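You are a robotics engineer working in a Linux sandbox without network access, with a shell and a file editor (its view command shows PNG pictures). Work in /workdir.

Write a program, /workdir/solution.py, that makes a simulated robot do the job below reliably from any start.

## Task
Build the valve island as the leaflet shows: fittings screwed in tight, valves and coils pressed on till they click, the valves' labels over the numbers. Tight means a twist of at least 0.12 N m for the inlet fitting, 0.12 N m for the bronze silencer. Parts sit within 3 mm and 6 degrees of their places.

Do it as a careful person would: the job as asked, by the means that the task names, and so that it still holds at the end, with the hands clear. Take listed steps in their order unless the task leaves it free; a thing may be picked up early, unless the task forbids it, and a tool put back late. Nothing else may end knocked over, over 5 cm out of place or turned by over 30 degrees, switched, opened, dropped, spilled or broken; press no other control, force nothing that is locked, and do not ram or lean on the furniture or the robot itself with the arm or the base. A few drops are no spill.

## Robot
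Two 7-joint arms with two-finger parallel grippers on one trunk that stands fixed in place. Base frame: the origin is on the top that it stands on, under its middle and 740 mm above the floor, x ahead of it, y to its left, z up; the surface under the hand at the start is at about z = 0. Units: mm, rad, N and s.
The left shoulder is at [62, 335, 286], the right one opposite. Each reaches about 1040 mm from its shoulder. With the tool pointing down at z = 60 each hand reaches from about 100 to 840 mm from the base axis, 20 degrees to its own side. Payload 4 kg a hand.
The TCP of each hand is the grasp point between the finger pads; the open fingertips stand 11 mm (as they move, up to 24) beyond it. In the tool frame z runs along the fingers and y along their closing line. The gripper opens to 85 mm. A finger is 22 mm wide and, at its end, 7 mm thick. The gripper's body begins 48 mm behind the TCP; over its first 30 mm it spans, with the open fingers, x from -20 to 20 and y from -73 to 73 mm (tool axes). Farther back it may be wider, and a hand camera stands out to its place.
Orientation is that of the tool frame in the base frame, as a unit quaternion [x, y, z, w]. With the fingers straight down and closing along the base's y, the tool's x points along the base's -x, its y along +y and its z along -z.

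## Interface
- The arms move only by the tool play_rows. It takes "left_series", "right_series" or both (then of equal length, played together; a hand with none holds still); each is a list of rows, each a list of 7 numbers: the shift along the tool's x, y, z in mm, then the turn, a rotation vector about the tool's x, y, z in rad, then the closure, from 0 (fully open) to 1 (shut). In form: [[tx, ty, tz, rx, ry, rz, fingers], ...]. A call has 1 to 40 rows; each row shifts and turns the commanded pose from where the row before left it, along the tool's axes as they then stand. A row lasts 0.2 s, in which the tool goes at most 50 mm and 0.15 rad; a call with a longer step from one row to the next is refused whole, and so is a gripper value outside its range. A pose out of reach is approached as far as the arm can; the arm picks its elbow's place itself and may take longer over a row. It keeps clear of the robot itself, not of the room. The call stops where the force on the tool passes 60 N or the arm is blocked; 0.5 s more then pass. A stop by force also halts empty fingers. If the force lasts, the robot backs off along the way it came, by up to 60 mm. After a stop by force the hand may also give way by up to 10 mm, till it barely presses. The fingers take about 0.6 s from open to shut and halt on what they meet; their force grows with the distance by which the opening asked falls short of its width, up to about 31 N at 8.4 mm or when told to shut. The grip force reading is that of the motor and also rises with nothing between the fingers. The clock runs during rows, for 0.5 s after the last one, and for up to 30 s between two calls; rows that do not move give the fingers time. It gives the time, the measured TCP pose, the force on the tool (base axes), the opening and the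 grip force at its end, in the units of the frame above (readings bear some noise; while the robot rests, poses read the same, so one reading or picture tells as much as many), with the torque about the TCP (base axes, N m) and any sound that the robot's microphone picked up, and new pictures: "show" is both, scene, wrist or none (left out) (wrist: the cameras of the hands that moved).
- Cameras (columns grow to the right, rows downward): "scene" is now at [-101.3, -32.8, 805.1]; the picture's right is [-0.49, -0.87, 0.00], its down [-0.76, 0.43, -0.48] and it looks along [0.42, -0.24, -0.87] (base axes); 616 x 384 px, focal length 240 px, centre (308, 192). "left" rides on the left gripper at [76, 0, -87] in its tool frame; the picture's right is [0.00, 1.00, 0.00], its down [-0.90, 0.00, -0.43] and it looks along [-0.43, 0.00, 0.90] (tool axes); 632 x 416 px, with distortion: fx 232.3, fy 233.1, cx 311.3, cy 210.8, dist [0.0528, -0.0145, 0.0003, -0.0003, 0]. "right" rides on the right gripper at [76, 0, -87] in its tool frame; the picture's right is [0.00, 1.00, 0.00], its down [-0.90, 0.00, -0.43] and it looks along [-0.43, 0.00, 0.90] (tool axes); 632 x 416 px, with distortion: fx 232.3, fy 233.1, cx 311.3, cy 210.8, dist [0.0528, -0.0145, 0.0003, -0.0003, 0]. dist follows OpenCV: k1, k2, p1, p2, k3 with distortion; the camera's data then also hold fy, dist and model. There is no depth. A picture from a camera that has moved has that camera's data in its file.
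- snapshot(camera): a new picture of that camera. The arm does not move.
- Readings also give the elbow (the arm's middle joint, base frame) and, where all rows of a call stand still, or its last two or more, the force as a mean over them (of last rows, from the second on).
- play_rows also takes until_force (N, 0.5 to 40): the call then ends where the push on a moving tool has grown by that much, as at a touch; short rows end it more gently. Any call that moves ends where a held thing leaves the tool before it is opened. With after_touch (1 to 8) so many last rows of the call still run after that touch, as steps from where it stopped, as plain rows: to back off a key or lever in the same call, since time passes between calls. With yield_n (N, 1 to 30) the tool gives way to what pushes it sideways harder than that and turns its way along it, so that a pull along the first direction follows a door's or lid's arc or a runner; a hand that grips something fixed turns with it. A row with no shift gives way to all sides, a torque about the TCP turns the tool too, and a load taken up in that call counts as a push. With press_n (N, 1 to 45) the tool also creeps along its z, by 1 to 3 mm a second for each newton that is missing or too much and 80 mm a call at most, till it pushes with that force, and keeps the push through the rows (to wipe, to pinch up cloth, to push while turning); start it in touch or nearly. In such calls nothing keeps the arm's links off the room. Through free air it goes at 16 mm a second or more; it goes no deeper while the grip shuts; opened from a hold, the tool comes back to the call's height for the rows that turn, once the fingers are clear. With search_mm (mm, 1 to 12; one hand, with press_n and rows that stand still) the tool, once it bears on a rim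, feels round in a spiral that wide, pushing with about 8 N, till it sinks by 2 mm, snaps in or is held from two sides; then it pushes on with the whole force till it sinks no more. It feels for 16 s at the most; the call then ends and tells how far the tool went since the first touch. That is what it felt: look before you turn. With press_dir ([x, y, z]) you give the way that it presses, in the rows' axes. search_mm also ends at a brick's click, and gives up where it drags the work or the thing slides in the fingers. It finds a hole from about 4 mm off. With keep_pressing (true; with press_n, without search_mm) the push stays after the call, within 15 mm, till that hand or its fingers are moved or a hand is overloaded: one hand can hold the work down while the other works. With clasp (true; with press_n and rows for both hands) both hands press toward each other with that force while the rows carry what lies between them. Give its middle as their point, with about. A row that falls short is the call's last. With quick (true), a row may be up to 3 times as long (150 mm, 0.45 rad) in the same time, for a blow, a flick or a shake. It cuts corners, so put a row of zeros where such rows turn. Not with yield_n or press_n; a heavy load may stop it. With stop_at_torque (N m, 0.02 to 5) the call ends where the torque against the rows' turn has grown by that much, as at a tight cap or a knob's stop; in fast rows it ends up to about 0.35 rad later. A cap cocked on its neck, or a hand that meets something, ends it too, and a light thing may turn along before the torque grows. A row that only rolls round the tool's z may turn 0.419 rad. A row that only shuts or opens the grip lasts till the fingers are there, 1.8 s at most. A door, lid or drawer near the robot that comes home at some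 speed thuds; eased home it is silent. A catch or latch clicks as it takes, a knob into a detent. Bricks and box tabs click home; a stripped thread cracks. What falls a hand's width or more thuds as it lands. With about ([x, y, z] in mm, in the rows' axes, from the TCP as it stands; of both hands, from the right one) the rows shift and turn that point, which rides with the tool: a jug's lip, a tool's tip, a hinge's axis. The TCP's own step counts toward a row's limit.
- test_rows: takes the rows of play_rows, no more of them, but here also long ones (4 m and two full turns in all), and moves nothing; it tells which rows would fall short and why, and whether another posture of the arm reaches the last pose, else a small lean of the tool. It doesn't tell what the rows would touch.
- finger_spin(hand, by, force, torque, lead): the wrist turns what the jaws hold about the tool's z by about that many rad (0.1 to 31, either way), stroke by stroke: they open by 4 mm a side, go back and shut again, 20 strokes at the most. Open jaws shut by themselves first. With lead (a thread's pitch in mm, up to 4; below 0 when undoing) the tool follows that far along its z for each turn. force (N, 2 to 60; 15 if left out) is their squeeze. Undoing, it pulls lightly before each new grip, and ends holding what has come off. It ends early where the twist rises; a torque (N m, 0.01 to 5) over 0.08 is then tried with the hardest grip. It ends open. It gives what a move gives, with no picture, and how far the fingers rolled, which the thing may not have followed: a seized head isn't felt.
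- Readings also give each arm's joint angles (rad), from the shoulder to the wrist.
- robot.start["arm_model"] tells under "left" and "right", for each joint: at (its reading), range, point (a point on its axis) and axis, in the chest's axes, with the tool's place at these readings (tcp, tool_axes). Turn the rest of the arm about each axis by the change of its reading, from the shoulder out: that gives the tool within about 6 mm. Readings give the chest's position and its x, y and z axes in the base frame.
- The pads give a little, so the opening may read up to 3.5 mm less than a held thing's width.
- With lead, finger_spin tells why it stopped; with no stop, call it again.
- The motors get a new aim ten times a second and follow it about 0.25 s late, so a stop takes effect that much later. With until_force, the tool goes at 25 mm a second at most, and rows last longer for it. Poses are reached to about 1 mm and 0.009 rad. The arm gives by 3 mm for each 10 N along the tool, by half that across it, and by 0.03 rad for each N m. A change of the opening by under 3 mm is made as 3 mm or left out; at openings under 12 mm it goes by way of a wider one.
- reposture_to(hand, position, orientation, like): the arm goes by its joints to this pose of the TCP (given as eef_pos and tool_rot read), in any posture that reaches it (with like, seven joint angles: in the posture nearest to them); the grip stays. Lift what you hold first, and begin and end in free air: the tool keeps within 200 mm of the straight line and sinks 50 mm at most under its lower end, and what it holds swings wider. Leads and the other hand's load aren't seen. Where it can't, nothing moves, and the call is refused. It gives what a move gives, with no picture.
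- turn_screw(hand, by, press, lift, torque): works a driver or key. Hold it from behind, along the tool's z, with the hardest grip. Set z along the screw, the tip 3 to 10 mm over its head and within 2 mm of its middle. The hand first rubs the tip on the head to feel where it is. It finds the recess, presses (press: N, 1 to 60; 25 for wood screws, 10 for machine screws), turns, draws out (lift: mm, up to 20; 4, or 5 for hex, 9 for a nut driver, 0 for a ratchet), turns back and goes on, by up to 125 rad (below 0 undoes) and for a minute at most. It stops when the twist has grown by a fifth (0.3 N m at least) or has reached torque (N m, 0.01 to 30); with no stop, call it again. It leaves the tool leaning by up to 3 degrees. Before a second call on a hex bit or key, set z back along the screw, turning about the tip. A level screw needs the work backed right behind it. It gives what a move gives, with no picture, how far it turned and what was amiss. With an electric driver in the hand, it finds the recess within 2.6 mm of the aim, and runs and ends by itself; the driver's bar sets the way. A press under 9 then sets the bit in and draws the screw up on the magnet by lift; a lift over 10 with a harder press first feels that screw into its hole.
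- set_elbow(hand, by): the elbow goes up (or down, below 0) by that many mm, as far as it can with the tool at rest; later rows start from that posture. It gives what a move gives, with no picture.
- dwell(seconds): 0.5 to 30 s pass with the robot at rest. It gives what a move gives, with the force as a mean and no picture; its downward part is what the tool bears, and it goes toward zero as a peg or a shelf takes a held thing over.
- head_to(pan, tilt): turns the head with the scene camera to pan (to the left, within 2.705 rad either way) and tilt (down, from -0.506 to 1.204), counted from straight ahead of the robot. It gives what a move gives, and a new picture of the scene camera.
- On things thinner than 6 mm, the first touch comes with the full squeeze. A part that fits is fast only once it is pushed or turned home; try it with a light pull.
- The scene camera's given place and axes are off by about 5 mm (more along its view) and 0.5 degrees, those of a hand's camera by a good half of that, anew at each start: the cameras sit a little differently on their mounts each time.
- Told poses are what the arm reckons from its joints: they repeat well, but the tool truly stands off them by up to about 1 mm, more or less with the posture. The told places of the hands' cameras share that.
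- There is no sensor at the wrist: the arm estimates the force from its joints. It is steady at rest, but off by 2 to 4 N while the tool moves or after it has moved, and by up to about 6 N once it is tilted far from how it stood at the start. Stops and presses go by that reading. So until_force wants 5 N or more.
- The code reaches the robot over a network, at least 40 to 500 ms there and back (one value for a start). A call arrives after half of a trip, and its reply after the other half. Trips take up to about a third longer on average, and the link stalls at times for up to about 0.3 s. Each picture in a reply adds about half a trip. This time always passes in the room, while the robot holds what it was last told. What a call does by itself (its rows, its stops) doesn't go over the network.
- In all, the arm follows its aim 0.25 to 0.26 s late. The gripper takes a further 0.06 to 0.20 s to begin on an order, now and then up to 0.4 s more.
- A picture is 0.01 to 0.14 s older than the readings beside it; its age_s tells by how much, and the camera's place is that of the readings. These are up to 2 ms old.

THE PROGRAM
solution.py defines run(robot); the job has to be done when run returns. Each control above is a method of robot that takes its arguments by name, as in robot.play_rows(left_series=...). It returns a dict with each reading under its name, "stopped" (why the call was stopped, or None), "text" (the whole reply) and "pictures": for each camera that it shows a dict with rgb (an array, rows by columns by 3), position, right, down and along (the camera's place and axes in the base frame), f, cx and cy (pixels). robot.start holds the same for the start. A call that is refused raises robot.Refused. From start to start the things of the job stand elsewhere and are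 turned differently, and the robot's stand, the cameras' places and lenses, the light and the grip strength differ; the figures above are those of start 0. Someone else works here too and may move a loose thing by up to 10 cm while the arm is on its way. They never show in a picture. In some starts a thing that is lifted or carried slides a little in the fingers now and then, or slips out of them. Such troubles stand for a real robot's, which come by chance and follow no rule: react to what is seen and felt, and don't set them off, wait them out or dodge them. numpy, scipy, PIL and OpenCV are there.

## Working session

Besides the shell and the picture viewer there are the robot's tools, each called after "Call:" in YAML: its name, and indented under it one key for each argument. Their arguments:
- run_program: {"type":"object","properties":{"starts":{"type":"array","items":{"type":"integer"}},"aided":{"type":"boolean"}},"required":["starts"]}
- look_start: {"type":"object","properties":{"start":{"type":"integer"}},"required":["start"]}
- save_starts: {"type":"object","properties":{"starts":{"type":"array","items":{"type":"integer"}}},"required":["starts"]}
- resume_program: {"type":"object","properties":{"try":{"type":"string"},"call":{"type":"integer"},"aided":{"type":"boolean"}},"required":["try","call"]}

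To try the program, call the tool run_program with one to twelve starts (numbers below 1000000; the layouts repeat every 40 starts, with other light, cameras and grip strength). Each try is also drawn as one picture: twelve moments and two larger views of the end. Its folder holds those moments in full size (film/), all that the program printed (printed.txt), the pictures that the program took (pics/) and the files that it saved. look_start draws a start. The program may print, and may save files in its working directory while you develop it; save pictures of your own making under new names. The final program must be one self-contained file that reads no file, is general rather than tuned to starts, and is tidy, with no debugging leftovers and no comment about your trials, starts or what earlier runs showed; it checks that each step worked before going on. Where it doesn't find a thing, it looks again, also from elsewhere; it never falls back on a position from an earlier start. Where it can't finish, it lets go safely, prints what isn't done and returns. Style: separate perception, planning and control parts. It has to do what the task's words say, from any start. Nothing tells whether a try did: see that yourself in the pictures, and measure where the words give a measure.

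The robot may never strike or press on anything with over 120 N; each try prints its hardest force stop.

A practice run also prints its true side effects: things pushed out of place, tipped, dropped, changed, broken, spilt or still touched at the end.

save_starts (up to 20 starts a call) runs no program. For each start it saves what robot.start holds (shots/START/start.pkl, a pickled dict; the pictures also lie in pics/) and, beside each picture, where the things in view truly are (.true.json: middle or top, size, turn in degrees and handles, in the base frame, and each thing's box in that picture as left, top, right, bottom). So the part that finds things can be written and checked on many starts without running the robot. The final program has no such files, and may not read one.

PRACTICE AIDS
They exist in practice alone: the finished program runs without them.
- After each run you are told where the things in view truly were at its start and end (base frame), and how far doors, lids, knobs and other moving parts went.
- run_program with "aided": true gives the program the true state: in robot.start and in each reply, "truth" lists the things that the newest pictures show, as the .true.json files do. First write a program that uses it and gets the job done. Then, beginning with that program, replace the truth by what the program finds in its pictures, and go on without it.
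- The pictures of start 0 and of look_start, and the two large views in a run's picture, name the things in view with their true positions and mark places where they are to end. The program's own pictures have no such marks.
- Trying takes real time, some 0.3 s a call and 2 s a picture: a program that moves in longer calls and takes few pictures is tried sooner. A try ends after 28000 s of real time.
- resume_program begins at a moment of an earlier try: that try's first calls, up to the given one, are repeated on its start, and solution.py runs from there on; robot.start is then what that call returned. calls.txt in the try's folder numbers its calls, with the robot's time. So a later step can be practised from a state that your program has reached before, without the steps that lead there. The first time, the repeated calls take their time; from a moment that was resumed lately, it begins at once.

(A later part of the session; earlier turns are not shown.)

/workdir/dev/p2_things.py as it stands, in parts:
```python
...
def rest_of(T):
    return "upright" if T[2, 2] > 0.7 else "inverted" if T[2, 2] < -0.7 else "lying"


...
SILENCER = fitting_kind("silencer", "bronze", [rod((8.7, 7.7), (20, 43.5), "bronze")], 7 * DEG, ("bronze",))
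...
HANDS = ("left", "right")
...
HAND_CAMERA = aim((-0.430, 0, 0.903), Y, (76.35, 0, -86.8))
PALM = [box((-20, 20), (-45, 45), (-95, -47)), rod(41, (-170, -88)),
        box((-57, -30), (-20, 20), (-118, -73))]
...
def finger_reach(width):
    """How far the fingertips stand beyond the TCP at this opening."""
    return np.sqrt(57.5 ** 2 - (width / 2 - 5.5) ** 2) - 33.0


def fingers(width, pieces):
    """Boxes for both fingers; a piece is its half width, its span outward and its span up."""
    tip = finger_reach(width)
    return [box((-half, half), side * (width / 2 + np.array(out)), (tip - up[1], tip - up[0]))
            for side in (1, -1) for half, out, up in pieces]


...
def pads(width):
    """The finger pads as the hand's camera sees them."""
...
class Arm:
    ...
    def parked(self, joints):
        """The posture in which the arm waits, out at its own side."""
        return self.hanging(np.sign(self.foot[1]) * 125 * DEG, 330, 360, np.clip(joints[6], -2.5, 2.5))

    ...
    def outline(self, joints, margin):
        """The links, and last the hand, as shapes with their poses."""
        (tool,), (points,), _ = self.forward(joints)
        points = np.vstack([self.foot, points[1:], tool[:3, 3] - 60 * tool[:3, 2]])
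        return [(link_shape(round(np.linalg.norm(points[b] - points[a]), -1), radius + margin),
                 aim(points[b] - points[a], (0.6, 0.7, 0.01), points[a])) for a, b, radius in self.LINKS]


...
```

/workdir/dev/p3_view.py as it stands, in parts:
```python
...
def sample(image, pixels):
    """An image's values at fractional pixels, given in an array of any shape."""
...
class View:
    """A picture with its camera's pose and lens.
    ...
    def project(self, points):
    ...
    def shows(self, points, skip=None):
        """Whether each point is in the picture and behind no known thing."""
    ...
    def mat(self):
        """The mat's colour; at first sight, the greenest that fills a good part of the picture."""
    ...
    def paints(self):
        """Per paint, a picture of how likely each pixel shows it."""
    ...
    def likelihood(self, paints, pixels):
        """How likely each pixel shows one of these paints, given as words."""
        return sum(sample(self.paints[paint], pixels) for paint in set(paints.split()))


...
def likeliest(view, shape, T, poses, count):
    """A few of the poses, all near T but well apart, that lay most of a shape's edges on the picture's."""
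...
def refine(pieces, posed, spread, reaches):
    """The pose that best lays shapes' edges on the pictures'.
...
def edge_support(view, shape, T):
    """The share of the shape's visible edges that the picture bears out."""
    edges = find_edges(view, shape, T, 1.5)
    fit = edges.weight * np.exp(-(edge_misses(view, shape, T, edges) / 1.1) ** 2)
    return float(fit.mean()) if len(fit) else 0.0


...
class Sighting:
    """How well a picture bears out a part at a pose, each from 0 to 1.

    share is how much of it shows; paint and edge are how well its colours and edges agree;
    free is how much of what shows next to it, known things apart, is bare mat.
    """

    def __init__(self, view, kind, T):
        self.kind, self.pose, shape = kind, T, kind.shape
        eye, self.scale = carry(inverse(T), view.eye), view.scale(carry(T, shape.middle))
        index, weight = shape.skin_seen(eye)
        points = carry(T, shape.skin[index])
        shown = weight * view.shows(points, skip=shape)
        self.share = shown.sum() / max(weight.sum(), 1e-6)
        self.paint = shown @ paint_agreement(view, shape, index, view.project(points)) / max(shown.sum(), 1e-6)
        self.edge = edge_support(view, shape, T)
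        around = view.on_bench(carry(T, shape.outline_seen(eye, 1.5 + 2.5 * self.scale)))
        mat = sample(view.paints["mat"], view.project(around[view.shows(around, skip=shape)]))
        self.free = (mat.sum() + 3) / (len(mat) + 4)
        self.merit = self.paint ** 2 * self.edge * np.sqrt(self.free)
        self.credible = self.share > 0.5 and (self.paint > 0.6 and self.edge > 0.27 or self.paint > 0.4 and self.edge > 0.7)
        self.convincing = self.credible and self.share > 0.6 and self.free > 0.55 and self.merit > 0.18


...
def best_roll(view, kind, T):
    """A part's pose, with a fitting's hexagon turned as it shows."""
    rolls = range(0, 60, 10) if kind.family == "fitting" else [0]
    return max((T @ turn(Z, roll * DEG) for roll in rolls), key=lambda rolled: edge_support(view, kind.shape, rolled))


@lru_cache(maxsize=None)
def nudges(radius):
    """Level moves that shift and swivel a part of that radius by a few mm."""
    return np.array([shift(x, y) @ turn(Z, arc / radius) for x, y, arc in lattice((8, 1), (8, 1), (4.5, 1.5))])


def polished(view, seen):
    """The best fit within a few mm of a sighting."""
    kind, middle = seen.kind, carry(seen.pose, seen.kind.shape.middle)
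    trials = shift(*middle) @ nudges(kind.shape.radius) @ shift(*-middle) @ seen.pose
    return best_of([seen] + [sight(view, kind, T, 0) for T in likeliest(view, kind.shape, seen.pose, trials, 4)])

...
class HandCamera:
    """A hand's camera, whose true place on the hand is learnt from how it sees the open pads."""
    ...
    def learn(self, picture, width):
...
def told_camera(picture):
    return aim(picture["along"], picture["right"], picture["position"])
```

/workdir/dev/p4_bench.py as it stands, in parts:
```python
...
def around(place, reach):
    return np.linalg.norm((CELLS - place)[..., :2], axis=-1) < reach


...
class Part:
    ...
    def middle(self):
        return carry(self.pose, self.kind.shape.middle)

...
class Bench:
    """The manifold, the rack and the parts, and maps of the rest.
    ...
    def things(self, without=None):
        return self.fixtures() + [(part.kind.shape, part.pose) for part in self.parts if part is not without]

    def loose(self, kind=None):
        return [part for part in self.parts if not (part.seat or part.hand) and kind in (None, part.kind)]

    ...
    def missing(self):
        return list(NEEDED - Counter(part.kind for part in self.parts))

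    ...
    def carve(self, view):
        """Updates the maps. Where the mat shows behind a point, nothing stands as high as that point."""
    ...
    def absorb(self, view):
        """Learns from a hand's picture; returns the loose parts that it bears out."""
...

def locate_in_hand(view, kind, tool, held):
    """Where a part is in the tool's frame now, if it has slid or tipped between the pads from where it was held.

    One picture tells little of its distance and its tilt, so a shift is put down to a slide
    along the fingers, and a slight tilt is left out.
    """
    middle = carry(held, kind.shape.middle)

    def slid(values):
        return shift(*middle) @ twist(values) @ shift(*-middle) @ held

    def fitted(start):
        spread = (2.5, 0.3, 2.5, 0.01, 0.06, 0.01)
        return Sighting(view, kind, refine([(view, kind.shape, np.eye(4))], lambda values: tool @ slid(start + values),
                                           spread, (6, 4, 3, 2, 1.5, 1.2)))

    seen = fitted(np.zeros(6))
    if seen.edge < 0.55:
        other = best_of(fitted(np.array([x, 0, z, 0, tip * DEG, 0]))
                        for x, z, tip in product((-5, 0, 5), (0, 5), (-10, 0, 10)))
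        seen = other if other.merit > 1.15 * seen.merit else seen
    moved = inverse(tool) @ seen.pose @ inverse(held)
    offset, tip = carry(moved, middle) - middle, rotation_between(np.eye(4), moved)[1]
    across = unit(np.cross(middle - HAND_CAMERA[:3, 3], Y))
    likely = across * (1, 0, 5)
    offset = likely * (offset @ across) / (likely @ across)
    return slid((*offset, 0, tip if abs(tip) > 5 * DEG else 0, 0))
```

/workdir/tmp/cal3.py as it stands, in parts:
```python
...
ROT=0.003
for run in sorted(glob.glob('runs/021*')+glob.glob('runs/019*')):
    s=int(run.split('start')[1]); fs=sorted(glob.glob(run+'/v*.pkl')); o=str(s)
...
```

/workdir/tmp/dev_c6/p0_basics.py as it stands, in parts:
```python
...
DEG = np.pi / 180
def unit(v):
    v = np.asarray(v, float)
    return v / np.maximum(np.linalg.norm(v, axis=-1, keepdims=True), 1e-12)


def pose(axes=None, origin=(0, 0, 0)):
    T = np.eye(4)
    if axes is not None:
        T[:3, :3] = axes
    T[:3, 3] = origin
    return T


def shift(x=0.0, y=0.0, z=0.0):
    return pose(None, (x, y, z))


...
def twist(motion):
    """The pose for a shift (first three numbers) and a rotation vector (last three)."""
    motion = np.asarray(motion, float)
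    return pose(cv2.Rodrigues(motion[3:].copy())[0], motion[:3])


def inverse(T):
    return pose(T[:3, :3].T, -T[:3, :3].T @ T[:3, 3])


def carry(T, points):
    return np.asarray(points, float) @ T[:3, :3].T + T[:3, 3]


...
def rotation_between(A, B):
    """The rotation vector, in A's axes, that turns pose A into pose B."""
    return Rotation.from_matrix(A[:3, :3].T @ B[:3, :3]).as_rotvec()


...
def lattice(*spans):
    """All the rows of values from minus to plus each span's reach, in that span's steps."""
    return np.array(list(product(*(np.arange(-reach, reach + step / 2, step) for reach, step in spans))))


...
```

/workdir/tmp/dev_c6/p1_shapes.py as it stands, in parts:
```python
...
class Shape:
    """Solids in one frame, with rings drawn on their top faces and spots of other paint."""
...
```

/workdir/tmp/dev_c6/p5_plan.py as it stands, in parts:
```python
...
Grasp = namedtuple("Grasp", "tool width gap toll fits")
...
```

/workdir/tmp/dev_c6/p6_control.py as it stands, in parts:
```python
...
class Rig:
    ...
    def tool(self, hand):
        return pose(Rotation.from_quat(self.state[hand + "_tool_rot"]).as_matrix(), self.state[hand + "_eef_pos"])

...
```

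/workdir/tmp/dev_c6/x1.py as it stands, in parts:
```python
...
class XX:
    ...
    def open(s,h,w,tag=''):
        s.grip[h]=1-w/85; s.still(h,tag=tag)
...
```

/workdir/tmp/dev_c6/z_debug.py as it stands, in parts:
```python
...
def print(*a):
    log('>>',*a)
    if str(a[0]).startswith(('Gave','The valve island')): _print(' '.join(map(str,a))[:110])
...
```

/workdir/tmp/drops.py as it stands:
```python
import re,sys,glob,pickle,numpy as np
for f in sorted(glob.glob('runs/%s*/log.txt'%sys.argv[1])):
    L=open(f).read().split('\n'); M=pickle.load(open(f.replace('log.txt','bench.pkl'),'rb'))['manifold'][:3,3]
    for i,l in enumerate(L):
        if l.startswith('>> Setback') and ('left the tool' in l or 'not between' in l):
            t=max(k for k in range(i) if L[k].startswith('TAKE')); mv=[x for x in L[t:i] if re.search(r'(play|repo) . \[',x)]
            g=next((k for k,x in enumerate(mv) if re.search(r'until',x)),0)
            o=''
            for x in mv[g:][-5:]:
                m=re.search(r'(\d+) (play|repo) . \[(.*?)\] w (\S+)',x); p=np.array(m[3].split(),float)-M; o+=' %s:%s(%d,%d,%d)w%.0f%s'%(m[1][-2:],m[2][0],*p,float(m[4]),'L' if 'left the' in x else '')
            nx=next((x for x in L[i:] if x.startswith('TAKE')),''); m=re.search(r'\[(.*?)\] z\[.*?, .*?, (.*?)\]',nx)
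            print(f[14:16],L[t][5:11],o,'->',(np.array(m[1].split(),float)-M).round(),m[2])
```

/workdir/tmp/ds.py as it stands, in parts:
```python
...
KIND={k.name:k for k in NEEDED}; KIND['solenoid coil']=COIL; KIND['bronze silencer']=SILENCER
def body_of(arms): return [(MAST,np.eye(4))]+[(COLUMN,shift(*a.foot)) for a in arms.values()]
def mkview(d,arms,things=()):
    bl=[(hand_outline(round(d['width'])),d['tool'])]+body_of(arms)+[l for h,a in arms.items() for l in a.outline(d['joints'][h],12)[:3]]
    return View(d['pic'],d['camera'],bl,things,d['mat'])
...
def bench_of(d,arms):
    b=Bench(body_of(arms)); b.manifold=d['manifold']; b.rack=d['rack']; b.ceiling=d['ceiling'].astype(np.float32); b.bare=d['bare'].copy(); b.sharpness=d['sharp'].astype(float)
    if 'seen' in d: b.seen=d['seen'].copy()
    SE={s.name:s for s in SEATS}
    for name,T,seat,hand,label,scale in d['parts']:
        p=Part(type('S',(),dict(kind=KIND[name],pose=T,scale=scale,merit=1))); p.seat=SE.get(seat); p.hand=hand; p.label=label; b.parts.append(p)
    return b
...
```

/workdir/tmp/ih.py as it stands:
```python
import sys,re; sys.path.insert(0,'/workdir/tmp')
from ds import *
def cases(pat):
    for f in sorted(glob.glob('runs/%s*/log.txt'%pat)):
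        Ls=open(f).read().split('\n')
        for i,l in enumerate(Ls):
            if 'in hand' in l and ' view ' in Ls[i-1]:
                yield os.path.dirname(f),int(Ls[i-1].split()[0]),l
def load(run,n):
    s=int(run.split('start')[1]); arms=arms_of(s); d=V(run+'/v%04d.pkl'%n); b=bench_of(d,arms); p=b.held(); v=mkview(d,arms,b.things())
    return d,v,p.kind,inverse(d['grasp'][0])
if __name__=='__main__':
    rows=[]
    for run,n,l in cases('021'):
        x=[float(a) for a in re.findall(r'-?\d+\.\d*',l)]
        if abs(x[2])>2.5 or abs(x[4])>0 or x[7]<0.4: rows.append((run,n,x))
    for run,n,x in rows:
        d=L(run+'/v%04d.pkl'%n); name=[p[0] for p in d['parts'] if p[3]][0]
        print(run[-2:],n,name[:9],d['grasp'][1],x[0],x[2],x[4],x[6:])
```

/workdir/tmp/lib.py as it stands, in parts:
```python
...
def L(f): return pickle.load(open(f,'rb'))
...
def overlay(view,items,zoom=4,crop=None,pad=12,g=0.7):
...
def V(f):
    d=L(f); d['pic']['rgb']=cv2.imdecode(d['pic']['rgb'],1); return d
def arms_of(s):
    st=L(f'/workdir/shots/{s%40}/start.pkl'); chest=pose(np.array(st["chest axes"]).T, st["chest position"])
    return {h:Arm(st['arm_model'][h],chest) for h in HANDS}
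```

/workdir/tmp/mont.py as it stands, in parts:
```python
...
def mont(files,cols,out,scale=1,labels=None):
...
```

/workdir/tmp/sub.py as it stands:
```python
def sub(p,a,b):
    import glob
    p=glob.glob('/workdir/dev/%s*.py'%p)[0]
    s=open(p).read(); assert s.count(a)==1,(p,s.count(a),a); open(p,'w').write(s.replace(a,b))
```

```bash
cd /workdir; export OMP_NUM_THREADS=1; cat > tmp/r1.py <<'EOF'
import sys; sys.path.insert(0,'/workdir/tmp')
from ds import *
import json
R=L('tmp/ds.pkl')
def scene(run):
    f=sorted(glob.glob(run+'/pics/*_scene.json'))[-1]; j=json.load(open(f)); j['rgb']=cv2.imread(f[:-4]+'png')[...,::-1]; return j
def one(r):
    arms=arms_of(r['s']); b=Bench(body_of(arms)); t0=time.process_time(); o=''
    pic=scene(r['run']); d=V(r['fs'][0])
    b.carve(View(pic,told_camera(pic),b.robot_body[1:]+[l for h,a in arms.items() for l in a.outline(a.parked(d['joints'][h]),12)]))
    b.manifold=r['M']; bad=[]
    for k,f in enumerate(r['fs']):
        v=mkview(V(f),arms); b.absorb(v); o+='%d%s '%(len(b.parts),'' if b.rack is not None else 'r')
    for p in b.parts:
        e=min([(np.linalg.norm((p.middle-t['c'])[:2]),p.pose[:3,2]@t['T'][:3,2]) for t in r['things'] if t['name']==p.kind.name],default=(99,0))
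        if (e[0]>2.5 or e[1]<0.98) and not (p.kind is SILENCER and e[0]>20): bad.append((p.kind.name,p.middle.round().tolist(),round(float(e[0]),1),round(float(e[1]),2),round(float(p.merit),2)))
    print(r['s'],o,'cpu %.0f'%(time.process_time()-t0),[k.name for k in b.missing()],bad,'min merit %.2f'%min(p.merit for p in b.parts),flush=True)
from multiprocessing import Pool
cv2.setNumThreads(1)
Pool(2).map(one,R)
EOF
python3 tmp/r1.py
```

```text
44 7r 8r 10r 14 15 15 15 15 15 17 17 17 16 17 17 17  cpu 28 ['white valve'] [('coil', [412.0, 109.0, 11.0], 3.3, 1.0, 0.81), ('coil', [326.0, 79.0, 11.0], 4.5, 1.0, 0.77), ('coil', [137.0, 92.0, 11.0], 5.3, 1.0, 0.56), ('red valve', [270.0, 242.0, 23.0], 3.9, 1.0, 0.47)] min merit 0.40
40 4r 5r 12r 14 14 14 14 14 14 14 15 17 18 18 18 18 18 18  cpu 31 [] [('coil', [553.0, -752.0, 11.0], 91.2, 1.0, 0.54)] min merit 0.34
45 5r 7r 9r 15 16 16 16 16 16 17 17 17 17 17 17 18 18  cpu 19 [] [] min merit 0.29
41 6r 9r 13 14 14 14 14 14 15 15 18 18 18 18 18 18 18  cpu 19 [] [('coil', [280.0, -245.0, 11.0], 2.7, 1.0, 0.66), ('white valve', [476.0, 170.0, 23.0], 375.0, 0.0, 0.26)] min merit 0.26
47 2r 5r 9r 14 14 14 14 14 15 15 16 18 18 18 18 18 18 18  cpu 22 [] [('coil', [330.0, -704.0, 11.0], 3.1, 1.0, 0.74), ('inlet fitting', [226.0, -788.0, 12.0], 3.2, 1.0, 0.5)] min merit 0.41
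53 7r 10r 11r 12 14 14 14 14 16 18 18 18 18 18 18 18 18  cpu 22 [] [('coil', [304.0, -262.0, 11.0], 3.5, 1.0, 0.73), ('coil', [519.0, -242.0, 11.0], 3.5, 1.0, 0.79)] min merit 0.46
52 11r 12r 13r 15 15 15 15 16 16 18 18 18 18 18 18 18 18  cpu 25 [] [('coil', [355.0, -180.0, 11.0], 3.0, 1.0, 0.59), ('green valve', [220.0, 74.0, 10.0], 2.9, 1.0, 0.51), ('coil', [460.0, -180.0, 11.0], 2.9, 1.0, 0.51)] min merit 0.31
54 8r 9r 9r 14 14 14 14 14 14 15 17 17 17 17 17 18 18  cpu 24 [] [] min merit 0.32
55 8r 9r 10r 14 14 14 14 14 14 14 17 18 18 18 18 18 18 18  cpu 23 [] [('coil', [100.0, -110.0, 11.0], 3.4, 1.0, 0.65)] min merit 0.39
66 6r 6r 8r 12 15 15 15 15 15 17 18 18 18 18 18 18 18  cpu 19 [] [('coil', [519.0, -335.0, 11.0], 4.3, 1.0, 0.8), ('coil', [335.0, -339.0, 11.0], 2.8, 1.0, 0.8)] min merit 0.42
```

```bash
cd /workdir; export OMP_NUM_THREADS=1; cat > tmp/ed2.py <<'EOF'
import sys,glob; sys.path.insert(0,'tmp')
from sub import sub
s=open('dev/p4_bench.py').read(); i=s.index('def locate_in_hand')
s=s[:i]+'''def locate_in_hand(view, kind, tool, grasp):
    """A held part's pose, seeing whether it has slid or tipped between the pads.

    One picture tells little of a small part's distance and tilt, so its shift is put down to a slide
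    along the fingers, and a slight tilt is left out.
    """
    view, held = copy(view), inverse(grasp.tool)
    view.robot, view.things = [(finger_outline(grasp.width), tool)], []
    middle, is_small = carry(held, kind.shape.middle), kind.family != "valve"
    can_tip = not (is_small and abs(held[1, 2]) > 0.7)

    def slid(values):
        return tool @ shift(*middle) @ twist(values) @ shift(*-middle) @ held

    def motion(T):
        moved = inverse(tool) @ T @ inverse(held)
        return np.r_[carry(moved, middle) - middle, rotation_between(np.eye(4), moved)]

    def fitted(start):
        T = refine([(view, kind.shape, np.eye(4))], lambda values: slid(motion(start) + values),
                   (2.0, 0.4, 2.0, 0.005, 0.04 * can_tip + 0.001, 0.005), (3, 2, 1.5, 1.2))
        unlikeliness = np.linalg.norm(motion(T) / (40, 40, 100, 3, 3, 3))
        return edge_support(view, kind.shape, T) - unlikeliness, motion(T)

    held = inverse(tool) @ best_roll(view, kind, tool @ held)
    trials = np.array([slid((x, 0, z, 0, tip * DEG, 0)) for x, z, tip in lattice((9, 0.75), (10, 2), (15 * can_tip, 5))])
    starts = [tool @ held] + likeliest(view, kind.shape, tool @ held, trials, 4)
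    x, y, z, _, tip, _ = max(map(fitted, starts), key=lambda fit: fit[0])[1]
    if is_small:
        across = unit(np.cross(middle - HAND_CAMERA[:3, 3], Y))
        likely = across * (1, 0, 5)
        x, _, z = likely * ((x, y, z) @ across) / (likely @ across)
    return slid((x, y, z, 0, tip if abs(tip) > (8 if is_small else 3) * DEG else 0, 0))

'''
open('dev/p4_bench.py','w').write(s)
sub('p2','''@lru_cache(maxsize=None)
def hand_solids(width):
    pieces = [(11, (0, 7), (0, 37.5)), (7, (7, 13), (7, 26)), (14, (4, 22), (26, 44))]
    solids, tip, gap = fingers(width, pieces) + PALM, finger_reach(width), width / 2
''','''@lru_cache(maxsize=None)
def finger_outline(width):
    """The fingers and the palm without the linkage, which hides little of a held part."""
    pieces = [(11, (0, 7), (0, 37.5)), (7, (7, 13), (7, 26)), (14, (4, 22), (26, 44))]
    return Shape(fingers(width, pieces) + PALM, spacing=1000)


@lru_cache(maxsize=None)
def hand_solids(width):
    solids, tip, gap = list(finger_outline(width).solids), finger_reach(width), width / 2
''')
EOF
python3 tmp/ed2.py; cat > tmp/ih6.py <<'EOF'
import sys; sys.path.insert(0,'/workdir/tmp')
from ih import *
def one(c):
    run,n,l=c
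    s=int(run.split('start')[1]); arms=arms_of(s); d=V(run+'/v%04d.pkl'%n); b=bench_of(d,arms); p=b.held()
    # recalibrate
    d['camera']=d['tool']@CAL[s,d['hand']]
    v=mkview(d,arms,b.things()); g=Grasp(*d['grasp']); t=time.process_time()
    T=locate_in_hand(v,p.kind,d['tool'],g); t=time.process_time()-t
    held=inverse(g.tool); mid=carry(held,p.kind.shape.middle); M=inverse(d['tool'])@T@inverse(held)
    off=carry(inverse(d['tool'])@T,p.kind.shape.middle)-mid; tip=np.arctan2(np.cross(held[:3,2],(inverse(d['tool'])@T)[:3,2])[1],held[:3,2]@(inverse(d['tool'])@T)[:3,2])/DEG
    v.robot=[(finger_outline(g.width),d['tool'])]; v.things=[]
    return s,n,p.kind.name,g.width,off,tip,edge_support(v,p.kind.shape,T),edge_support(v,p.kind.shape,best_roll(v,p.kind,d['tool']@held)),t,g.fits
def cal(a):
    run,h=a; c=HandCamera(); s=int(run.split('start')[1])
    for f in sorted(glob.glob(run+'/v*.pkl'))[:40]:
        d=V(f)
        if d['hand']==h: c.learn(d['pic'],d['width'])
        if len(c.pad_views)>=4: break
    if not c.pad_views:
        import json; f=glob.glob(run+'/pics/000_%s.json'%h)
        if f: j=json.load(open(f[0])); j['rgb']=cv2.imread(f[0][:-4]+'png')[...,::-1]; c.learn(j,85)
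    return (s,h),c.place
from multiprocessing import Pool
cv2.setNumThreads(1)
if not os.path.exists('tmp/cal021.pkl'): pickle.dump(dict(Pool(2).map(cal,[(r,h) for r in glob.glob('runs/021*') for h in HANDS])),open('tmp/cal021.pkl','wb'))
CAL=L('tmp/cal021.pkl')
if __name__=='__main__':
    R=Pool(2).map(one,list(cases('021'))); pickle.dump(R,open('tmp/ih6.pkl','wb'))
    import collections
    G=collections.defaultdict(list)
    for r in R: G[KIND[r[2]].family,r[3],r[9]].append(r)
    for k,g in G.items():
        O=np.array([[*r[4],r[5],r[6],r[7],r[8]] for r in g]); print(k,len(g),'med',np.median(O,0),'mad',np.median(abs(O-np.median(O,0)),0))
    for r in R:
        if np.abs(r[4]).max()>3 or r[5] and abs(r[5])>1 or r[6]<.45: print(r[0],r[1],r[2][:9],r[3],r[4].round(1),'%.0f e %.2f from %.2f'%r[5:8])
EOF
python3 tmp/ih6.py
```

```text
('fitting', 23, False) 35 med [-0.03  0.02 -0.09  0.    0.51  0.48  0.19] mad [0.08 0.07 0.33 0.   0.05 0.06 0.02]
('fitting', 23, True) 27 med [-0.04  0.   -0.14  0.    0.47  0.39  0.19] mad [0.11 0.09 0.42 0.   0.06 0.07 0.02]
('valve', 9, False) 48 med [-0.17  0.01 -0.06  0.    0.56  0.46  0.2 ] mad [0.55 0.14 0.86 0.   0.06 0.11 0.02]
('valve', 20, True) 70 med [-0.44  0.01  1.23 -0.    0.59  0.52  0.2 ] mad [0.55 0.04 0.67 0.   0.04 0.07 0.01]
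('valve', 26, False) 22 med [-0.51 -0.02  0.51  0.    0.72  0.66  0.22] mad [0.37 0.07 0.33 0.   0.04 0.04 0.01]
('coil', 22, True) 67 med [-0.04 -0.   -0.14  0.    0.76  0.67  0.17] mad [0.11 0.03 0.38 0.   0.03 0.08 0.  ]
('coil', 22, False) 5 med [-0.15 -0.   -0.56  0.    0.69  0.61  0.16] mad [0.04 0.02 0.14 0.   0.15 0.07 0.03]
('fitting', 17, False) 1 med [0.12 0.12 0.38 0.   0.54 0.54 0.18] mad [0. 0. 0. 0. 0. 0. 0.]
('fitting', 44, False) 3 med [ 0.01 -0.09  0.02  0.    0.32  0.28  0.09] mad [0.03 0.2  0.11 0.   0.03 0.02 0.  ]
('fitting', 36, False) 1 med [ 0.03 -0.02  0.12  0.    0.66  0.66  0.1 ] mad [0. 0. 0. 0. 0. 0. 0.]
('fitting', 12, False) 1 med [-0.23 -0.11 -0.97 -0.    0.62  0.43  0.14] mad [0. 0. 0. 0. 0. 0. 0.]
57 72 inlet fit 23 [0.1 0.  0.3] 0 e 0.40 from 0.39
57 164 silencer 23 [ 0.8 -0.2  2.8] 0 e 0.44 from 0.35
57 183 silencer 23 [ 0.6 -0.   2.2] -0 e 0.30 from 0.31
57 205 red valve 9 [ 0.5 -0.  -1.8] 5 e 0.37 from 0.29
57 269 red valve 20 [-0.9 -0.   4. ] -0 e 0.51 from 0.48
57 469 blue valv 20 [-0.7  0.   0.5] -5 e 0.62 from 0.56
57 512 yellow va 9 [-0.5 -0.1 -0.4] 0 e 0.43 from 0.34
58 293 silencer 23 [0.4 0.1 1.7] 0 e 0.37 from 0.30
58 316 silencer 23 [ 0.1 -0.1  0.3] -0 e 0.44 from 0.42
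58 336 silencer 23 [0.4 0.1 1.7] -0 e 0.36 from 0.33
58 495 blue valv 9 [-0.1 -0.  -0.2] 0 e 0.43 from 0.41
58 667 orange va 26 [0.9 0.1 3.9] 0 e 0.77 from 0.66
59 164 silencer 23 [-0.1  0.2 -0.4] 0 e 0.43 from 0.39
59 224 red valve 9 [-0.2 -0.2 -1.9] 4 e 0.55 from 0.22
59 363 blue valv 20 [ 0.  -0.1 -1.6] -4 e 0.61 from 0.53
59 386 yellow va 9 [ 0.4  0.1 -4.9] -0 e 0.51 from 0.19
60 179 silencer 23 [-0.  -0.1 -0.1] 0 e 0.37 from 0.37
60 220 silencer 23 [0.  0.1 0. ] 0 e 0.37 from 0.39
60 492 green val 9 [ 0.8 -0.1 -0.2] 6 e 0.51 from 0.37
61 97 silencer 23 [ 0.8 -0.2  2.9] -16 e 0.27 from 0.30
61 119 silencer 23 [-0.2  0.  -0.9] 0 e 0.41 from 0.32
61 160 silencer 23 [-0.  -0.1 -0.1] 0 e 0.34 from 0.37
61 183 red valve 9 [ 0.   0.  -0.7] 0 e 0.42 from 0.35
61 270 white val 20 [ 3.9 -0.1  1.6] 0 e 0.55 from 0.33
61 281 white val 20 [ 2.6  0.  -6.5] -0 e 0.53 from 0.39
61 293 white val 20 [ 1.9 -0.1 -6.7] 0 e 0.53 from 0.48
61 368 blue valv 20 [0.2 0.  0.4] -4 e 0.56 from 0.48
62 69 inlet fit 23 [-0.1 -0.3 -0.4] 0 e 0.39 from 0.38
62 91 silencer 44 [-0.1  0.3 -0.4] -0 e 0.30 from 0.26
62 133 silencer 23 [-0.3 -0.  -1.1] -0 e 0.42 from 0.34
62 170 silencer 44 [ 0.  -0.3  0.1] -0 e 0.32 from 0.28
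62 274 red valve 9 [ 0.7 -0.1 -2.1] 3 e 0.53 from 0.24
62 341 white val 9 [-0.3  0.2 -0.5] 5 e 0.57 from 0.40
62 386 blue valv 9 [-2.6 -0.4  3.1] -4 e 0.52 from 0.25
62 403 blue valv 20 [ 2.9 -0.   4.1] -0 e 0.53 from 0.31
62 413 blue valv 20 [  2.4   0.  -11. ] 5 e 0.54 from 0.22
62 424 blue valv 20 [ 2.9 -0.  -6.1] 0 e 0.43 from 0.22
62 502 blue valv 20 [-0.1 -0.1  0.2] -5 e 0.60 from 0.49
62 569 yellow va 20 [-0.1  0.1  4. ] -0 e 0.65 from 0.41
63 112 silencer 23 [-0.3  0.1 -1.3] 0 e 0.35 from 0.34
63 141 silencer 23 [-0.   0.1 -0.1] -0 e 0.41 from 0.39
63 178 silencer 23 [-0.2  0.3 -0.7] 0 e 0.45 from 0.46
63 266 white val 9 [-2.   0.2  1.8] 5 e 0.75 from 0.32
63 345 blue valv 20 [ 0.3  0.  -0.4] -3 e 0.60 from 0.54
63 354 blue valv 20 [ 0.2  0.  -0.1] -5 e 0.59 from 0.54
63 532 orange va 9 [ 2.4  0.2 -3.3] -0 e 0.65 from 0.39
64 62 inlet fit 23 [0.1 0.1 0.3] -0 e 0.44 from 0.45
64 95 silencer 44 [ 0.  -0.1  0. ] 0 e 0.39 from 0.38
65 204 silencer 23 [ 0.4 -0.   1.4] -0 e 0.42 from 0.43
65 222 silencer 23 [ 0.1 -0.1  0.3] 0 e 0.39 from 0.38
65 298 red valve 9 [-0.9  0.   3.6] 7 e 0.56 from 0.41
65 315 red valve 20 [2.4 0.1 5.1] 0 e 0.52 from 0.31
65 384 white val 9 [ 1.4  0.2 -2. ] 6 e 0.71 from 0.61
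65 444 blue valv 9 [ 1.3  0.5 -3.5] -0 e 0.61 from 0.51
65 519 yellow va 9 [1.6 0.  4.8] 5 e 0.40 from 0.19
65 573 green val 9 [-2.1  0.   0.7] 4 e 0.49 from 0.34
65 630 orange va 9 [-1.3 -0.3  0. ] 0 e 0.42 from 0.28
65 653 orange va 20 [-2.   0.1  7.1] -0 e 0.51 from 0.29
65 655 orange va 20 [-3.7 -0.   8. ] 0 e 0.62 from 0.35
```

```bash
cd /workdir; export OMP_NUM_THREADS=1; cat > tmp/r2.py <<'EOF'
import sys; sys.path.insert(0,'/workdir/tmp')
from ds import *
import json
R=L('tmp/ds.pkl')
def scene(run):
    f=sorted(glob.glob(run+'/pics/*_scene.json'))[-1]; j=json.load(open(f)); j['rgb']=cv2.imread(f[:-4]+'png')[...,::-1]; return j
def one(r):
    arms=arms_of(r['s']); b=Bench(body_of(arms)); ims=[]
    pic=scene(r['run']); d=V(r['fs'][0])
    b.carve(View(pic,told_camera(pic),b.robot_body[1:]+[l for h,a in arms.items() for l in a.outline(a.parked(d['joints'][h]),12)]))
    b.manifold=r['M']; K=KIND['white valve']; last=None; print(r['s'],[(t['c'],t['views']) for t in r['things'] if t['name']==K.name])
    for k,f in enumerate(r['fs']):
        v=mkview(V(f),arms); b.absorb(v); w=b.loose(K); now=[(p.middle.round().tolist(),rest_of(p.pose),round(float(p.merit),2)) for p in w]
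        if now!=last:
            print(r['s'],k,now)
            for T in [p.pose for p in w] or ([TT] if last else []):
                s=Sighting(v,K,T); print('   ','%.2f %.2f %.2f %.2f'%(s.share,s.paint,s.edge,s.free)); ims.append(overlay(v,[(K.shape,T)],zoom=300,pad=25)); TT=T
        last=now
    return ims
from multiprocessing import Pool
cv2.setNumThreads(1)
mont(sum(Pool(2).map(one,[r for r in R if r['s'] in (41,44)]),[]),4,'tmp/o.png',1)
EOF
python3 tmp/r2.py
```

```text
41 [(array([169., 385.,  10.]), None)]
41 0 []
41 2 [([477.0, 178.0, 23.0], 'upright', 0.26)]
    0.77 0.86 0.44 0.64
41 10 [([476.0, 175.0, 23.0], 'upright', 0.33)]
    1.00 0.98 0.42 0.65
41 11 [([476.0, 170.0, 23.0], 'upright', 0.26)]
    0.81 0.91 0.48 0.43
44 [(array([ 84., 217.,  10.]), [0, 1, 2, 3, 4, 5, 6, 7, 8, 9, 10]), (array([ -5., 232.,  10.]), [11, 12, 13, 14, 15])]
44 0 [([476.0, 319.0, 23.0], 'upright', 0.37)]
    0.85 1.00 0.44 0.60
44 2 [([468.0, 313.0, 23.0], 'upright', 0.17)]
    1.00 0.87 0.34 0.44
44 8 [([85.0, 219.0, 10.0], 'lying', 0.6)]
    1.00 0.96 0.66 0.96
44 10 [([83.0, 217.0, 10.0], 'lying', 0.58)]
    1.00 0.92 0.70 0.94
44 12 []
    1.00 0.00 0.07 0.99
```

View /workdir/tmp/o.png

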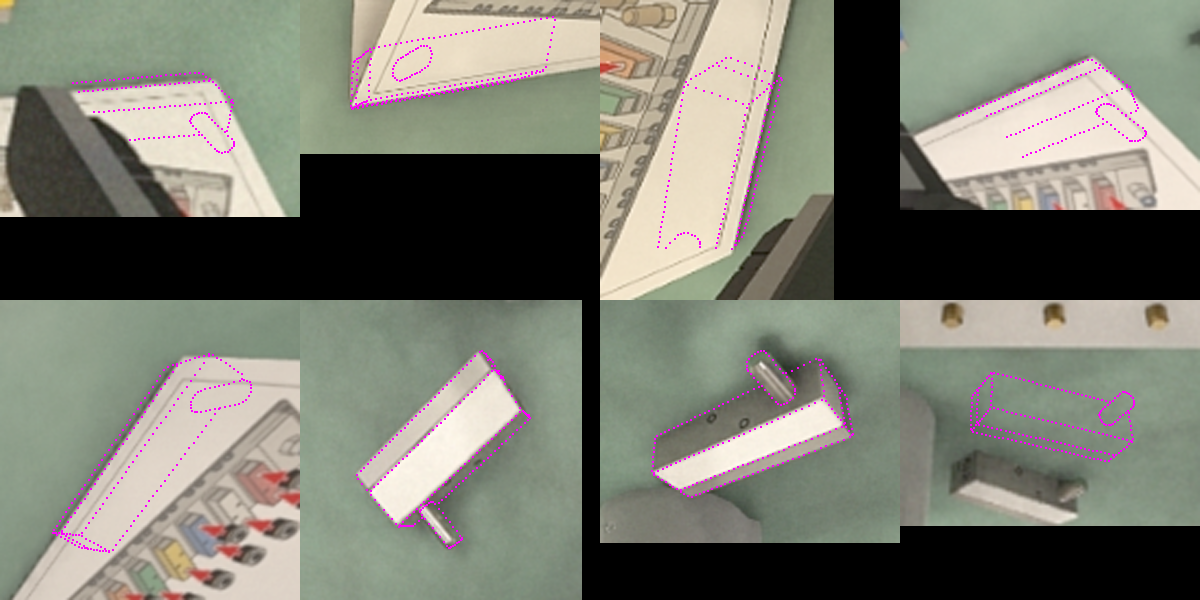

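```bash
cd /workdir; export OMP_NUM_THREADS=1; cat > tmp/ed3.py <<'EOF'
import sys,glob; sys.path.insert(0,'tmp')
from sub import sub
sub('p3','''    free is how much of what shows next to it, known things apart, is bare mat.
''','''    free is how much of what shows next to it, known things apart, is bare mat, and spill
    how much of that has the part's own paint.
''')
sub('p3','''        mat = sample(view.paints["mat"], view.project(around[view.shows(around, skip=shape)]))
        self.free = (mat.sum() + 3) / (len(mat) + 4)
''','''        around = view.project(around[view.shows(around, skip=shape)])
        self.free = (view.likelihood("mat", around).sum() + 3) / (len(around) + 4)
        self.spill = view.likelihood(kind.paints[0], around).sum() / (len(around) + 4)
''')
sub('p3','''        self.convincing = self.credible and self.share > 0.6 and self.free > 0.55 and self.merit > 0.18
''','''        self.convincing = (self.credible and self.share > 0.6 and self.free > 0.55 and self.spill < 0.17
                           and self.merit > 0.18)
''')
s=open('dev/p4_bench.py').read(); i=s.index('def locate_in_hand')
s=s[:i]+'''def locate_in_hand(view, kind, tool, grasp):
    """A held part's pose, seeing whether it has slid or tipped between the pads.

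    One picture tells little of a small part's distance, so its shift is put down to a slide
    along the fingers. A part counts as tipped only where that fits clearly better.
    """
    view, shape, is_small = copy(view), kind.shape, kind.family != "valve"
    view.robot, view.things = [(finger_outline(grasp.width), tool)], []
    gripped = best_roll(view, kind, tool @ inverse(grasp.tool))
    pivot = pose(tool[:3, :3], carry(gripped, shape.middle))

    def slid(motion):
        return pivot @ twist(motion) @ inverse(pivot) @ gripped

    def motion_of(T):
        moved = inverse(pivot) @ T @ inverse(gripped) @ pivot
        return np.r_[moved[:3, 3], rotation_between(np.eye(4), moved)]

    def best_fit(tips):
        trials = np.array([slid((x, 0, z, 0, tip, 0)) for x, z, tip in lattice((9, 0.75), (10, 2), (tips, 5 * DEG))])
        fits = [refine([(view, shape, np.eye(4))], lambda values: slid(motion_of(start) + values),
                       (2, 0.4, 2, 0.001, 0.001 + tips / 6, 0.001), (3, 2, 1.5, 1.2))
                for start in [gripped] + likeliest(view, shape, gripped, trials, 4)]
        return max((edge_support(view, shape, T) - np.linalg.norm(motion_of(T)[:3] / (40, 40, 100)) - tips / 3,
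                    tuple(motion_of(T))) for T in fits)

    rolls_instead = is_small and abs(grasp.tool[2, 1]) > 0.7
    x, y, z, _, tip, _ = max(map(best_fit, [0] if rolls_instead else [0, 20 * DEG]))[1]
    if is_small:
        across = unit(np.cross(carry(inverse(tool), pivot[:3, 3]) - HAND_CAMERA[:3, 3], Y))
        likely = across * (1, 0, 5)
        x, _, z = likely * ((x, y, z) @ across) / (likely @ across)
    return slid((x, y, z, 0, tip, 0))

'''
open('dev/p4_bench.py','w').write(s)
EOF
python3 tmp/ed3.py; sed -i 's/r\[5\] and abs(r\[5\])>1 or r\[6\]<.45/abs(r[5])>1/' tmp/ih6.py; python3 tmp/ih6.py; sed -i "s/'min merit %.2f'%min(p.merit for p in b.parts)/'min merit %.2f'%min(p.merit for p in b.parts)/; s/e\[0\]>2.5/e[0]>6/" tmp/r1.py; python3 tmp/r1.py
```

```text
('fitting', 23, False) 35 med [-0.05 -0.04 -0.16  0.    0.53  0.48  0.38] mad [0.1  0.06 0.38 0.   0.05 0.06 0.06]
('fitting', 23, True) 27 med [-0.04 -0.01 -0.15 -0.    0.47  0.39  0.35] mad [0.09 0.07 0.33 0.   0.08 0.07 0.04]
('valve', 9, False) 48 med [-0.24 -0.03  0.13  0.    0.57  0.46  0.45] mad [0.45 0.13 0.74 0.   0.06 0.11 0.11]
('valve', 20, True) 70 med [-0.47  0.01  0.52 -0.    0.6   0.52  0.38] mad [0.48 0.05 0.57 0.   0.04 0.07 0.04]
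('valve', 26, False) 22 med [-0.48 -0.03  0.69  0.    0.72  0.66  0.43] mad [0.33 0.07 0.41 0.   0.04 0.04 0.06]
('coil', 22, True) 67 med [-0.05  0.01 -0.17 -0.    0.76  0.67  0.32] mad [0.08 0.02 0.27 0.   0.02 0.08 0.03]
('coil', 22, False) 5 med [-0.13 -0.   -0.5  -0.    0.7   0.61  0.27] mad [0.06 0.03 0.22 0.   0.1  0.07 0.01]
('fitting', 17, False) 1 med [ 0.02  0.06  0.05 -0.    0.54  0.54  0.3 ] mad [0. 0. 0. 0. 0. 0. 0.]
('fitting', 44, False) 3 med [ 0.01 -0.08  0.02  0.    0.32  0.28  0.17] mad [0.03 0.2  0.11 0.   0.03 0.02 0.  ]
('fitting', 36, False) 1 med [ 0.03 -0.02  0.12  0.    0.66  0.66  0.13] mad [0. 0. 0. 0. 0. 0. 0.]
('fitting', 12, False) 1 med [-0.27 -0.1  -1.12  0.    0.63  0.43  0.32] mad [0. 0. 0. 0. 0. 0. 0.]
57 205 red valve 9 [ 0.4 -0.4 -3. ] -0 e 0.33 from 0.29
57 235 red valve 20 [-1.2 -0.1  3.2] -0 e 0.58 from 0.50
57 244 red valve 20 [-1.4 -0.1  3.3] -0 e 0.57 from 0.44
57 530 yellow va 20 [-0.6 -0.2  3.5] -0 e 0.57 from 0.48
57 632 orange va 20 [-0.8  0.1  3.7] 0 e 0.64 from 0.55
58 649 green val 20 [-1.3  0.2  4.4] -0 e 0.65 from 0.58
59 386 yellow va 9 [-0.4 -0.  -4.2] -0 e 0.52 from 0.19
61 204 red valve 20 [-0.8  0.   4.2] -0 e 0.55 from 0.45
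61 270 white val 20 [ 4.1 -0.1  0.5] -0 e 0.60 from 0.33
61 293 white val 20 [ 1.   0.  -3.4] -0 e 0.54 from 0.48
62 403 blue valv 20 [ 3.  -0.1  4. ] 0 e 0.53 from 0.31
62 413 blue valv 20 [  3.7   0.1 -11.3] 0 e 0.47 from 0.22
62 424 blue valv 20 [ 1.5 -0.1 -8.9] 0 e 0.48 from 0.22
62 569 yellow va 20 [-0.1  0.   4.1] -0 e 0.66 from 0.41
63 266 white val 9 [ 0.2  0.  -1. ] 6 e 0.72 from 0.32
63 532 orange va 9 [ 2.5  0.2 -3.4] 0 e 0.65 from 0.39
63 551 orange va 20 [-0.7  0.   3.1] -0 e 0.60 from 0.55
65 315 red valve 20 [2.3 0.  5.2] -0 e 0.52 from 0.31
65 519 yellow va 9 [ 0.1 -0.   6.8] 0 e 0.32 from 0.19
65 573 green val 9 [ 0.4 -0.   1.6] 23 e 0.52 from 0.34
65 653 orange va 20 [-2.9  0.2 10. ] 0 e 0.55 from 0.29
65 655 orange va 20 [-3.8 -0.   8.4] -0 e 0.62 from 0.35
40 4r 5r 12r 14 14 14 14 14 14 14 15 17 18 18 18 18 18 18  cpu 28 [] [('coil', [553.0, -752.0, 11.0], 91.2, 1.0, 0.54)] min merit 0.34
44 6r 8r 10r 14 15 15 15 15 15 17 17 17 16 17 17 17  cpu 29 ['white valve'] [] min merit 0.40
45 5r 7r 9r 15 16 16 16 16 16 17 17 17 17 17 17 18 18  cpu 20 [] [] min merit 0.29
41 6r 9r 12 13 13 13 13 13 14 15 18 18 18 18 18 18 18  cpu 24 [] [] min merit 0.41
47 2r 5r 9r 14 14 14 14 14 14 14 15 18 18 18 18 18 18 18  cpu 23 [] [] min merit 0.41
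53 7r 10r 11r 12 14 14 14 14 16 18 18 18 18 18 18 18 18  cpu 24 [] [] min merit 0.46
52 11r 12r 13r 15 15 15 15 16 16 18 18 18 18 18 18 18 18  cpu 23 [] [] min merit 0.31
54 8r 9r 9r 14 14 14 14 14 14 15 17 17 17 17 17 18 18  cpu 23 [] [] min merit 0.32
55 8r 9r 10r 14 14 14 14 14 14 14 17 18 18 18 18 18 18 18  cpu 25 [] [] min merit 0.39
66 6r 6r 8r 12 15 15 15 15 15 17 18 18 18 18 18 18 18  cpu 21 [] [] min merit 0.42
```

```bash
cd /workdir; export OMP_NUM_THREADS=1; sed -i 's|/ (40, 40, 100))|/ (40, 40, 50))|' dev/p4_bench.py; python3 tmp/drops.py 021 | cut -c1-200; grep -h "fingers rolled" runs/021_start62/log.txt | cut -c1-330 | head -4
```

```text
57 inlet   92:p(-97,-114,28)w39 94:p(-97,-115,28)w0 -> [-160.  -34.   12.] 0.0
57 white   44:p(-106,130,28)w9 45:p(-106,130,93)w9 48:p(-106,131,252)w9 53:r(191,48,130)w9 58:r(-1,-367,116)w0L -> [  67. -439.   10.] 0.0
57 white   75:p(21,-392,27)w25 76:p(21,-392,27)w0 -> [  64. -432.   10.] 0.0
57 white   06:p(70,-373,28)w25 07:p(70,-373,28)w0 -> [  56. -405.   10.] 0.0
57 blue v  14:p(-142,88,28)w25 16:p(-142,89,28)w9 17:p(-141,89,94)w9 23:r(148,-70,247)w0L -> [127. -67.  10.] 0.0
57 coil [  89:p(-167,-281,31)w38 90:p(-167,-281,31)w21 92:p(-167,-281,96)w0L -> [ -94. -401.    0.] 1.0
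57 coil [  42:p(374,-217,31)w38 43:p(373,-217,31)w22 44:p(373,-217,97)w22 49:r(45,-85,150)w0L -> [256. -86.   0.] 1.0
57 coil [  99:p(189,-405,32)w38 00:p(189,-404,32)w21 02:p(189,-404,97)w0L -> [-169. -335.   22.] -1.0
60 blue v  75:p(81,165,31)w16 76:p(81,165,32)w9 78:p(81,164,73)w0L -> [144. 167.  10.] 0.0
60 blue v  25:p(105,-60,26)w25 26:p(105,-60,26)w9 28:p(104,-60,92)w9 31:p(104,-61,251)w9 33:r(112,-76,240)w0L -> [174. -18.  10.] 0.0
60 coil [  44:p(-162,-168,31)w37 46:p(-162,-168,31)w21 48:p(-163,-169,97)w21 50:r(-74,-35,130)w0L -> [-94. -50.   0.] 1.0
60 coil [  95:p(-167,-264,31)w38 97:p(-167,-264,31)w21 98:p(-167,-264,96)w0L -> [ 109. -278.    0.] 1.0
60 coil [  55:p(120,-94,31)w38 57:p(119,-94,31)w0 -> [156. -55.   0.] 1.0
62 silenc  55:p(-121,-201,29)w34 56:p(-121,-200,29)w18 58:p(-121,-201,94)w18 69:r(139,-219,322)w0L -> [ 132. -219.   14.] -0.12
62 red va  53:p(31,282,26)w26 54:p(31,282,26)w9 56:p(31,282,92)w9 58:p(31,281,182)w9 61:r(63,313,160)w0L -> [ 85. 312.  10.] 0.0
62 blue v  92:p(-1,315,38)w36 93:p(-2,315,38)w20 94:p(-2,315,103)w20 97:r(-1,203,142)w0L -> [-56. 237.  10.] 0.0
62 yellow  61:p(74,-79,28)w24 62:p(74,-79,28)w9 64:p(74,-77,92)w9 70:r(39,-379,375)w0L -> [  55. -403.   10.] 0.0
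62 coil [  01:p(110,-196,31)w38 02:p(110,-195,30)w22 03:p(110,-196,95)w0L -> [ 110. -177.    0.] 1.0
62 coil [  02:p(245,-290,32)w38 04:p(245,-289,32)w22 05:p(245,-289,96)w0L -> [ 251. -293.    0.] 1.0
65 inlet   94:p(220,145,35)w39 96:p(220,145,35)w0 -> [265. 247.  12.] 0.0
65 white   57:p(153,364,93)w9 60:p(153,364,183)w9 63:r(70,321,149)w9 66:r(49,357,275)w9 67:p(49,357,148)w0L -> [-86. 404.  10.] 0.0
65 yellow  54:p(154,161,28)w25 56:p(154,160,28)w9 58:p(153,160,93)w0L -> [201. 220.  10.] 0.0
65 green   49:p(149,195,39)w36 50:p(149,195,39)w20 52:p(148,195,104)w20 53:r(142,157,112)w0L -> [142. 161.   0.] 1.0
65 coil [  76:p(-29,-428,32)w38 77:p(-29,-428,32)w21 78:p(-28,-429,97)w0L -> [-138. -450.    0.] 1.0
  76 241 fing r [214.7 113.3  58.4] w 33.5 F [-0.3, -0.9, 0.3] {'torque': 0.2} {'fingers rolled': 16.232, 'strokes': 6} -2.758
  77 294 fing r [215.4 113.5  57.2] w 34.3 F [-0.2, -0.3, 0.0] {'torque': 0.2} the twist at the wrist rose to the torque asked for {'fingers rolled': 8.744, 'strokes': 5} -1.587
  140 475 fing l [ 240.  -172.4   59.1] w 34.3 F [-0.3, -0.1, 0.3] {'torque': 0.2} {'fingers rolled': 14.661, 'strokes': 6} 2.829
  141 539 fing l [ 239.9 -173.    57.1] w 34.3 F [-1.0, 0.7, -0.5] {'torque': 0.2} the twist at the wrist rose to the torque asked for {'fingers rolled': 10.105, 'strokes': 6} 0.166
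```

```bash
cd /workdir; grep -n "REFUSED" runs/021_start59/log.txt | head -5 | cut -c1-420; n=$(grep -n "REFUSED" runs/021_start59/log.txt | sed -n '1p' | cut -d: -f1); grep -c REFUSED runs/021_*/log.txt; grep -h REFUSED runs/021_*/log.txt | cut -c1-130 | sed 's/[0-9]\+/N/g' | sort | uniq -c; grep -n "no way" runs/021_start59/log.txt | head -2
```

```text
122:  REFUSED left reposture_to was refused: it found no way there; nothing moved [250.9, -101.8, 92.8] [1.48, 0.77, 0.0, 1.63, 0.61, 1.05, 0.81] [413.0, -174.0, 99.0] [1.43, 1.02, 0.0, 1.62, 1.47, 1.12, -2.59]
527:  REFUSED right reposture_to was refused: it found no way there; nothing moved [538.9, 158.7, 374.5] [-0.07, 0.61, -0.96, 1.73, -1.77, 0.12, 1.22] [144.0, 148.0, 206.0] [0.51, 0.72, -0.54, 1.76, -0.75, 1.0, 2.17]
528:  REFUSED right reposture_to was refused: it found no way there; nothing moved [538.9, 158.7, 374.5] [-0.07, 0.61, -0.96, 1.73, -1.77, 0.12, 1.22] [340.0, 238.0, 318.0] [0.23, 0.66, -0.74, 1.75, -1.27, 0.57, 1.7]
529:  REFUSED right reposture_to was refused: it found no way there; nothing moved [538.9, 158.7, 374.5] [-0.07, 0.61, -0.96, 1.73, -1.77, 0.12, 1.22] [144.0, 148.0, 276.0] [0.46, 0.61, -0.61, 1.69, -0.72, 1.12, 2.01]
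530:  REFUSED right reposture_to was refused: it found no way there; nothing moved [538.9, 158.7, 374.5] [-0.07, 0.61, -0.96, 1.73, -1.77, 0.12, 1.22] [331.0, 243.0, 370.0] [0.2, 0.61, -0.79, 1.71, -1.24, 0.62, 1.62]
runs/021_start57/log.txt:1
runs/021_start58/log.txt:0
runs/021_start59/log.txt:169
runs/021_start60/log.txt:7
runs/021_start61/log.txt:1
runs/021_start62/log.txt:1
runs/021_start63/log.txt:0
runs/021_start64/log.txt:0
runs/021_start65/log.txt:3
runs/021_start67/log.txt:1
      1   REFUSED left reposture_to was refused: it found no way there; nothing moved [N.N, -N.N, N.N] [N.N, N.N, N.N, N.N, -N.N,
      1   REFUSED left reposture_to was refused: it found no way there; nothing moved [N.N, -N.N, N.N] [N.N, N.N, N.N, N.N, N.N, 
      1   REFUSED left reposture_to was refused: it found no way there; nothing moved [N.N, N.N, N.N] [-N.N, N.N, -N.N, N.N, N.N,
      1   REFUSED right reposture_to was refused: it found no way there; nothing moved [N.N, -N.N, N.N] [-N.N, N.N, -N.N, N.N, -N
      1   REFUSED right reposture_to was refused: it found no way there; nothing moved [N.N, -N.N, N.N] [-N.N, N.N, N.N, N.N, -N.N
      1   REFUSED right reposture_to was refused: it found no way there; nothing moved [N.N, -N.N, N.N] [N.N, N.N, -N.N, N.N, N.
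      1   REFUSED right reposture_to was refused: it found no way there; nothing moved [N.N, -N.N, N.N] [N.N, N.N, -N.N, N.N, N.N
      1   REFUSED right reposture_to was refused: it found no way there; nothing moved [N.N, -N.N, N.N] [N.N, N.N, N.N, N.N, N.N, 
    168   REFUSED right reposture_to was refused: it found no way there; nothing moved [N.N, N.N, N.N] [-N.N, N.N, -N.N, N.N, -N
      5   REFUSED right reposture_to was refused: it found no way there; nothing moved [N.N, N.N, N.N] [N.N, N.N, -N.N, N.N, N.N
      1   REFUSED right reposture_to was refused: it found no way there; nothing moved [N.N, N.N, N.N] [N.N, N.N, -N.N, N.N, N.N,
      1   REFUSED right reposture_to was refused: it found no way there; nothing moved [N.N, N.N, N.N] [N.N, N.N, N.N, N.N, N.N, 
122:  REFUSED left reposture_to was refused: it found no way there; nothing moved [250.9, -101.8, 92.8] [1.48, 0.77, 0.0, 1.63, 0.61, 1.05, 0.81] [413.0, -174.0, 99.0] [1.43, 1.02, 0.0, 1.62, 1.47, 1.12, -2.59]
527:  REFUSED right reposture_to was refused: it found no way there; nothing moved [538.9, 158.7, 374.5] [-0.07, 0.61, -0.96, 1.73, -1.77, 0.12, 1.22] [144.0, 148.0, 206.0] [0.51, 0.72, -0.54, 1.76, -0.75, 1.0, 2.17]
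```

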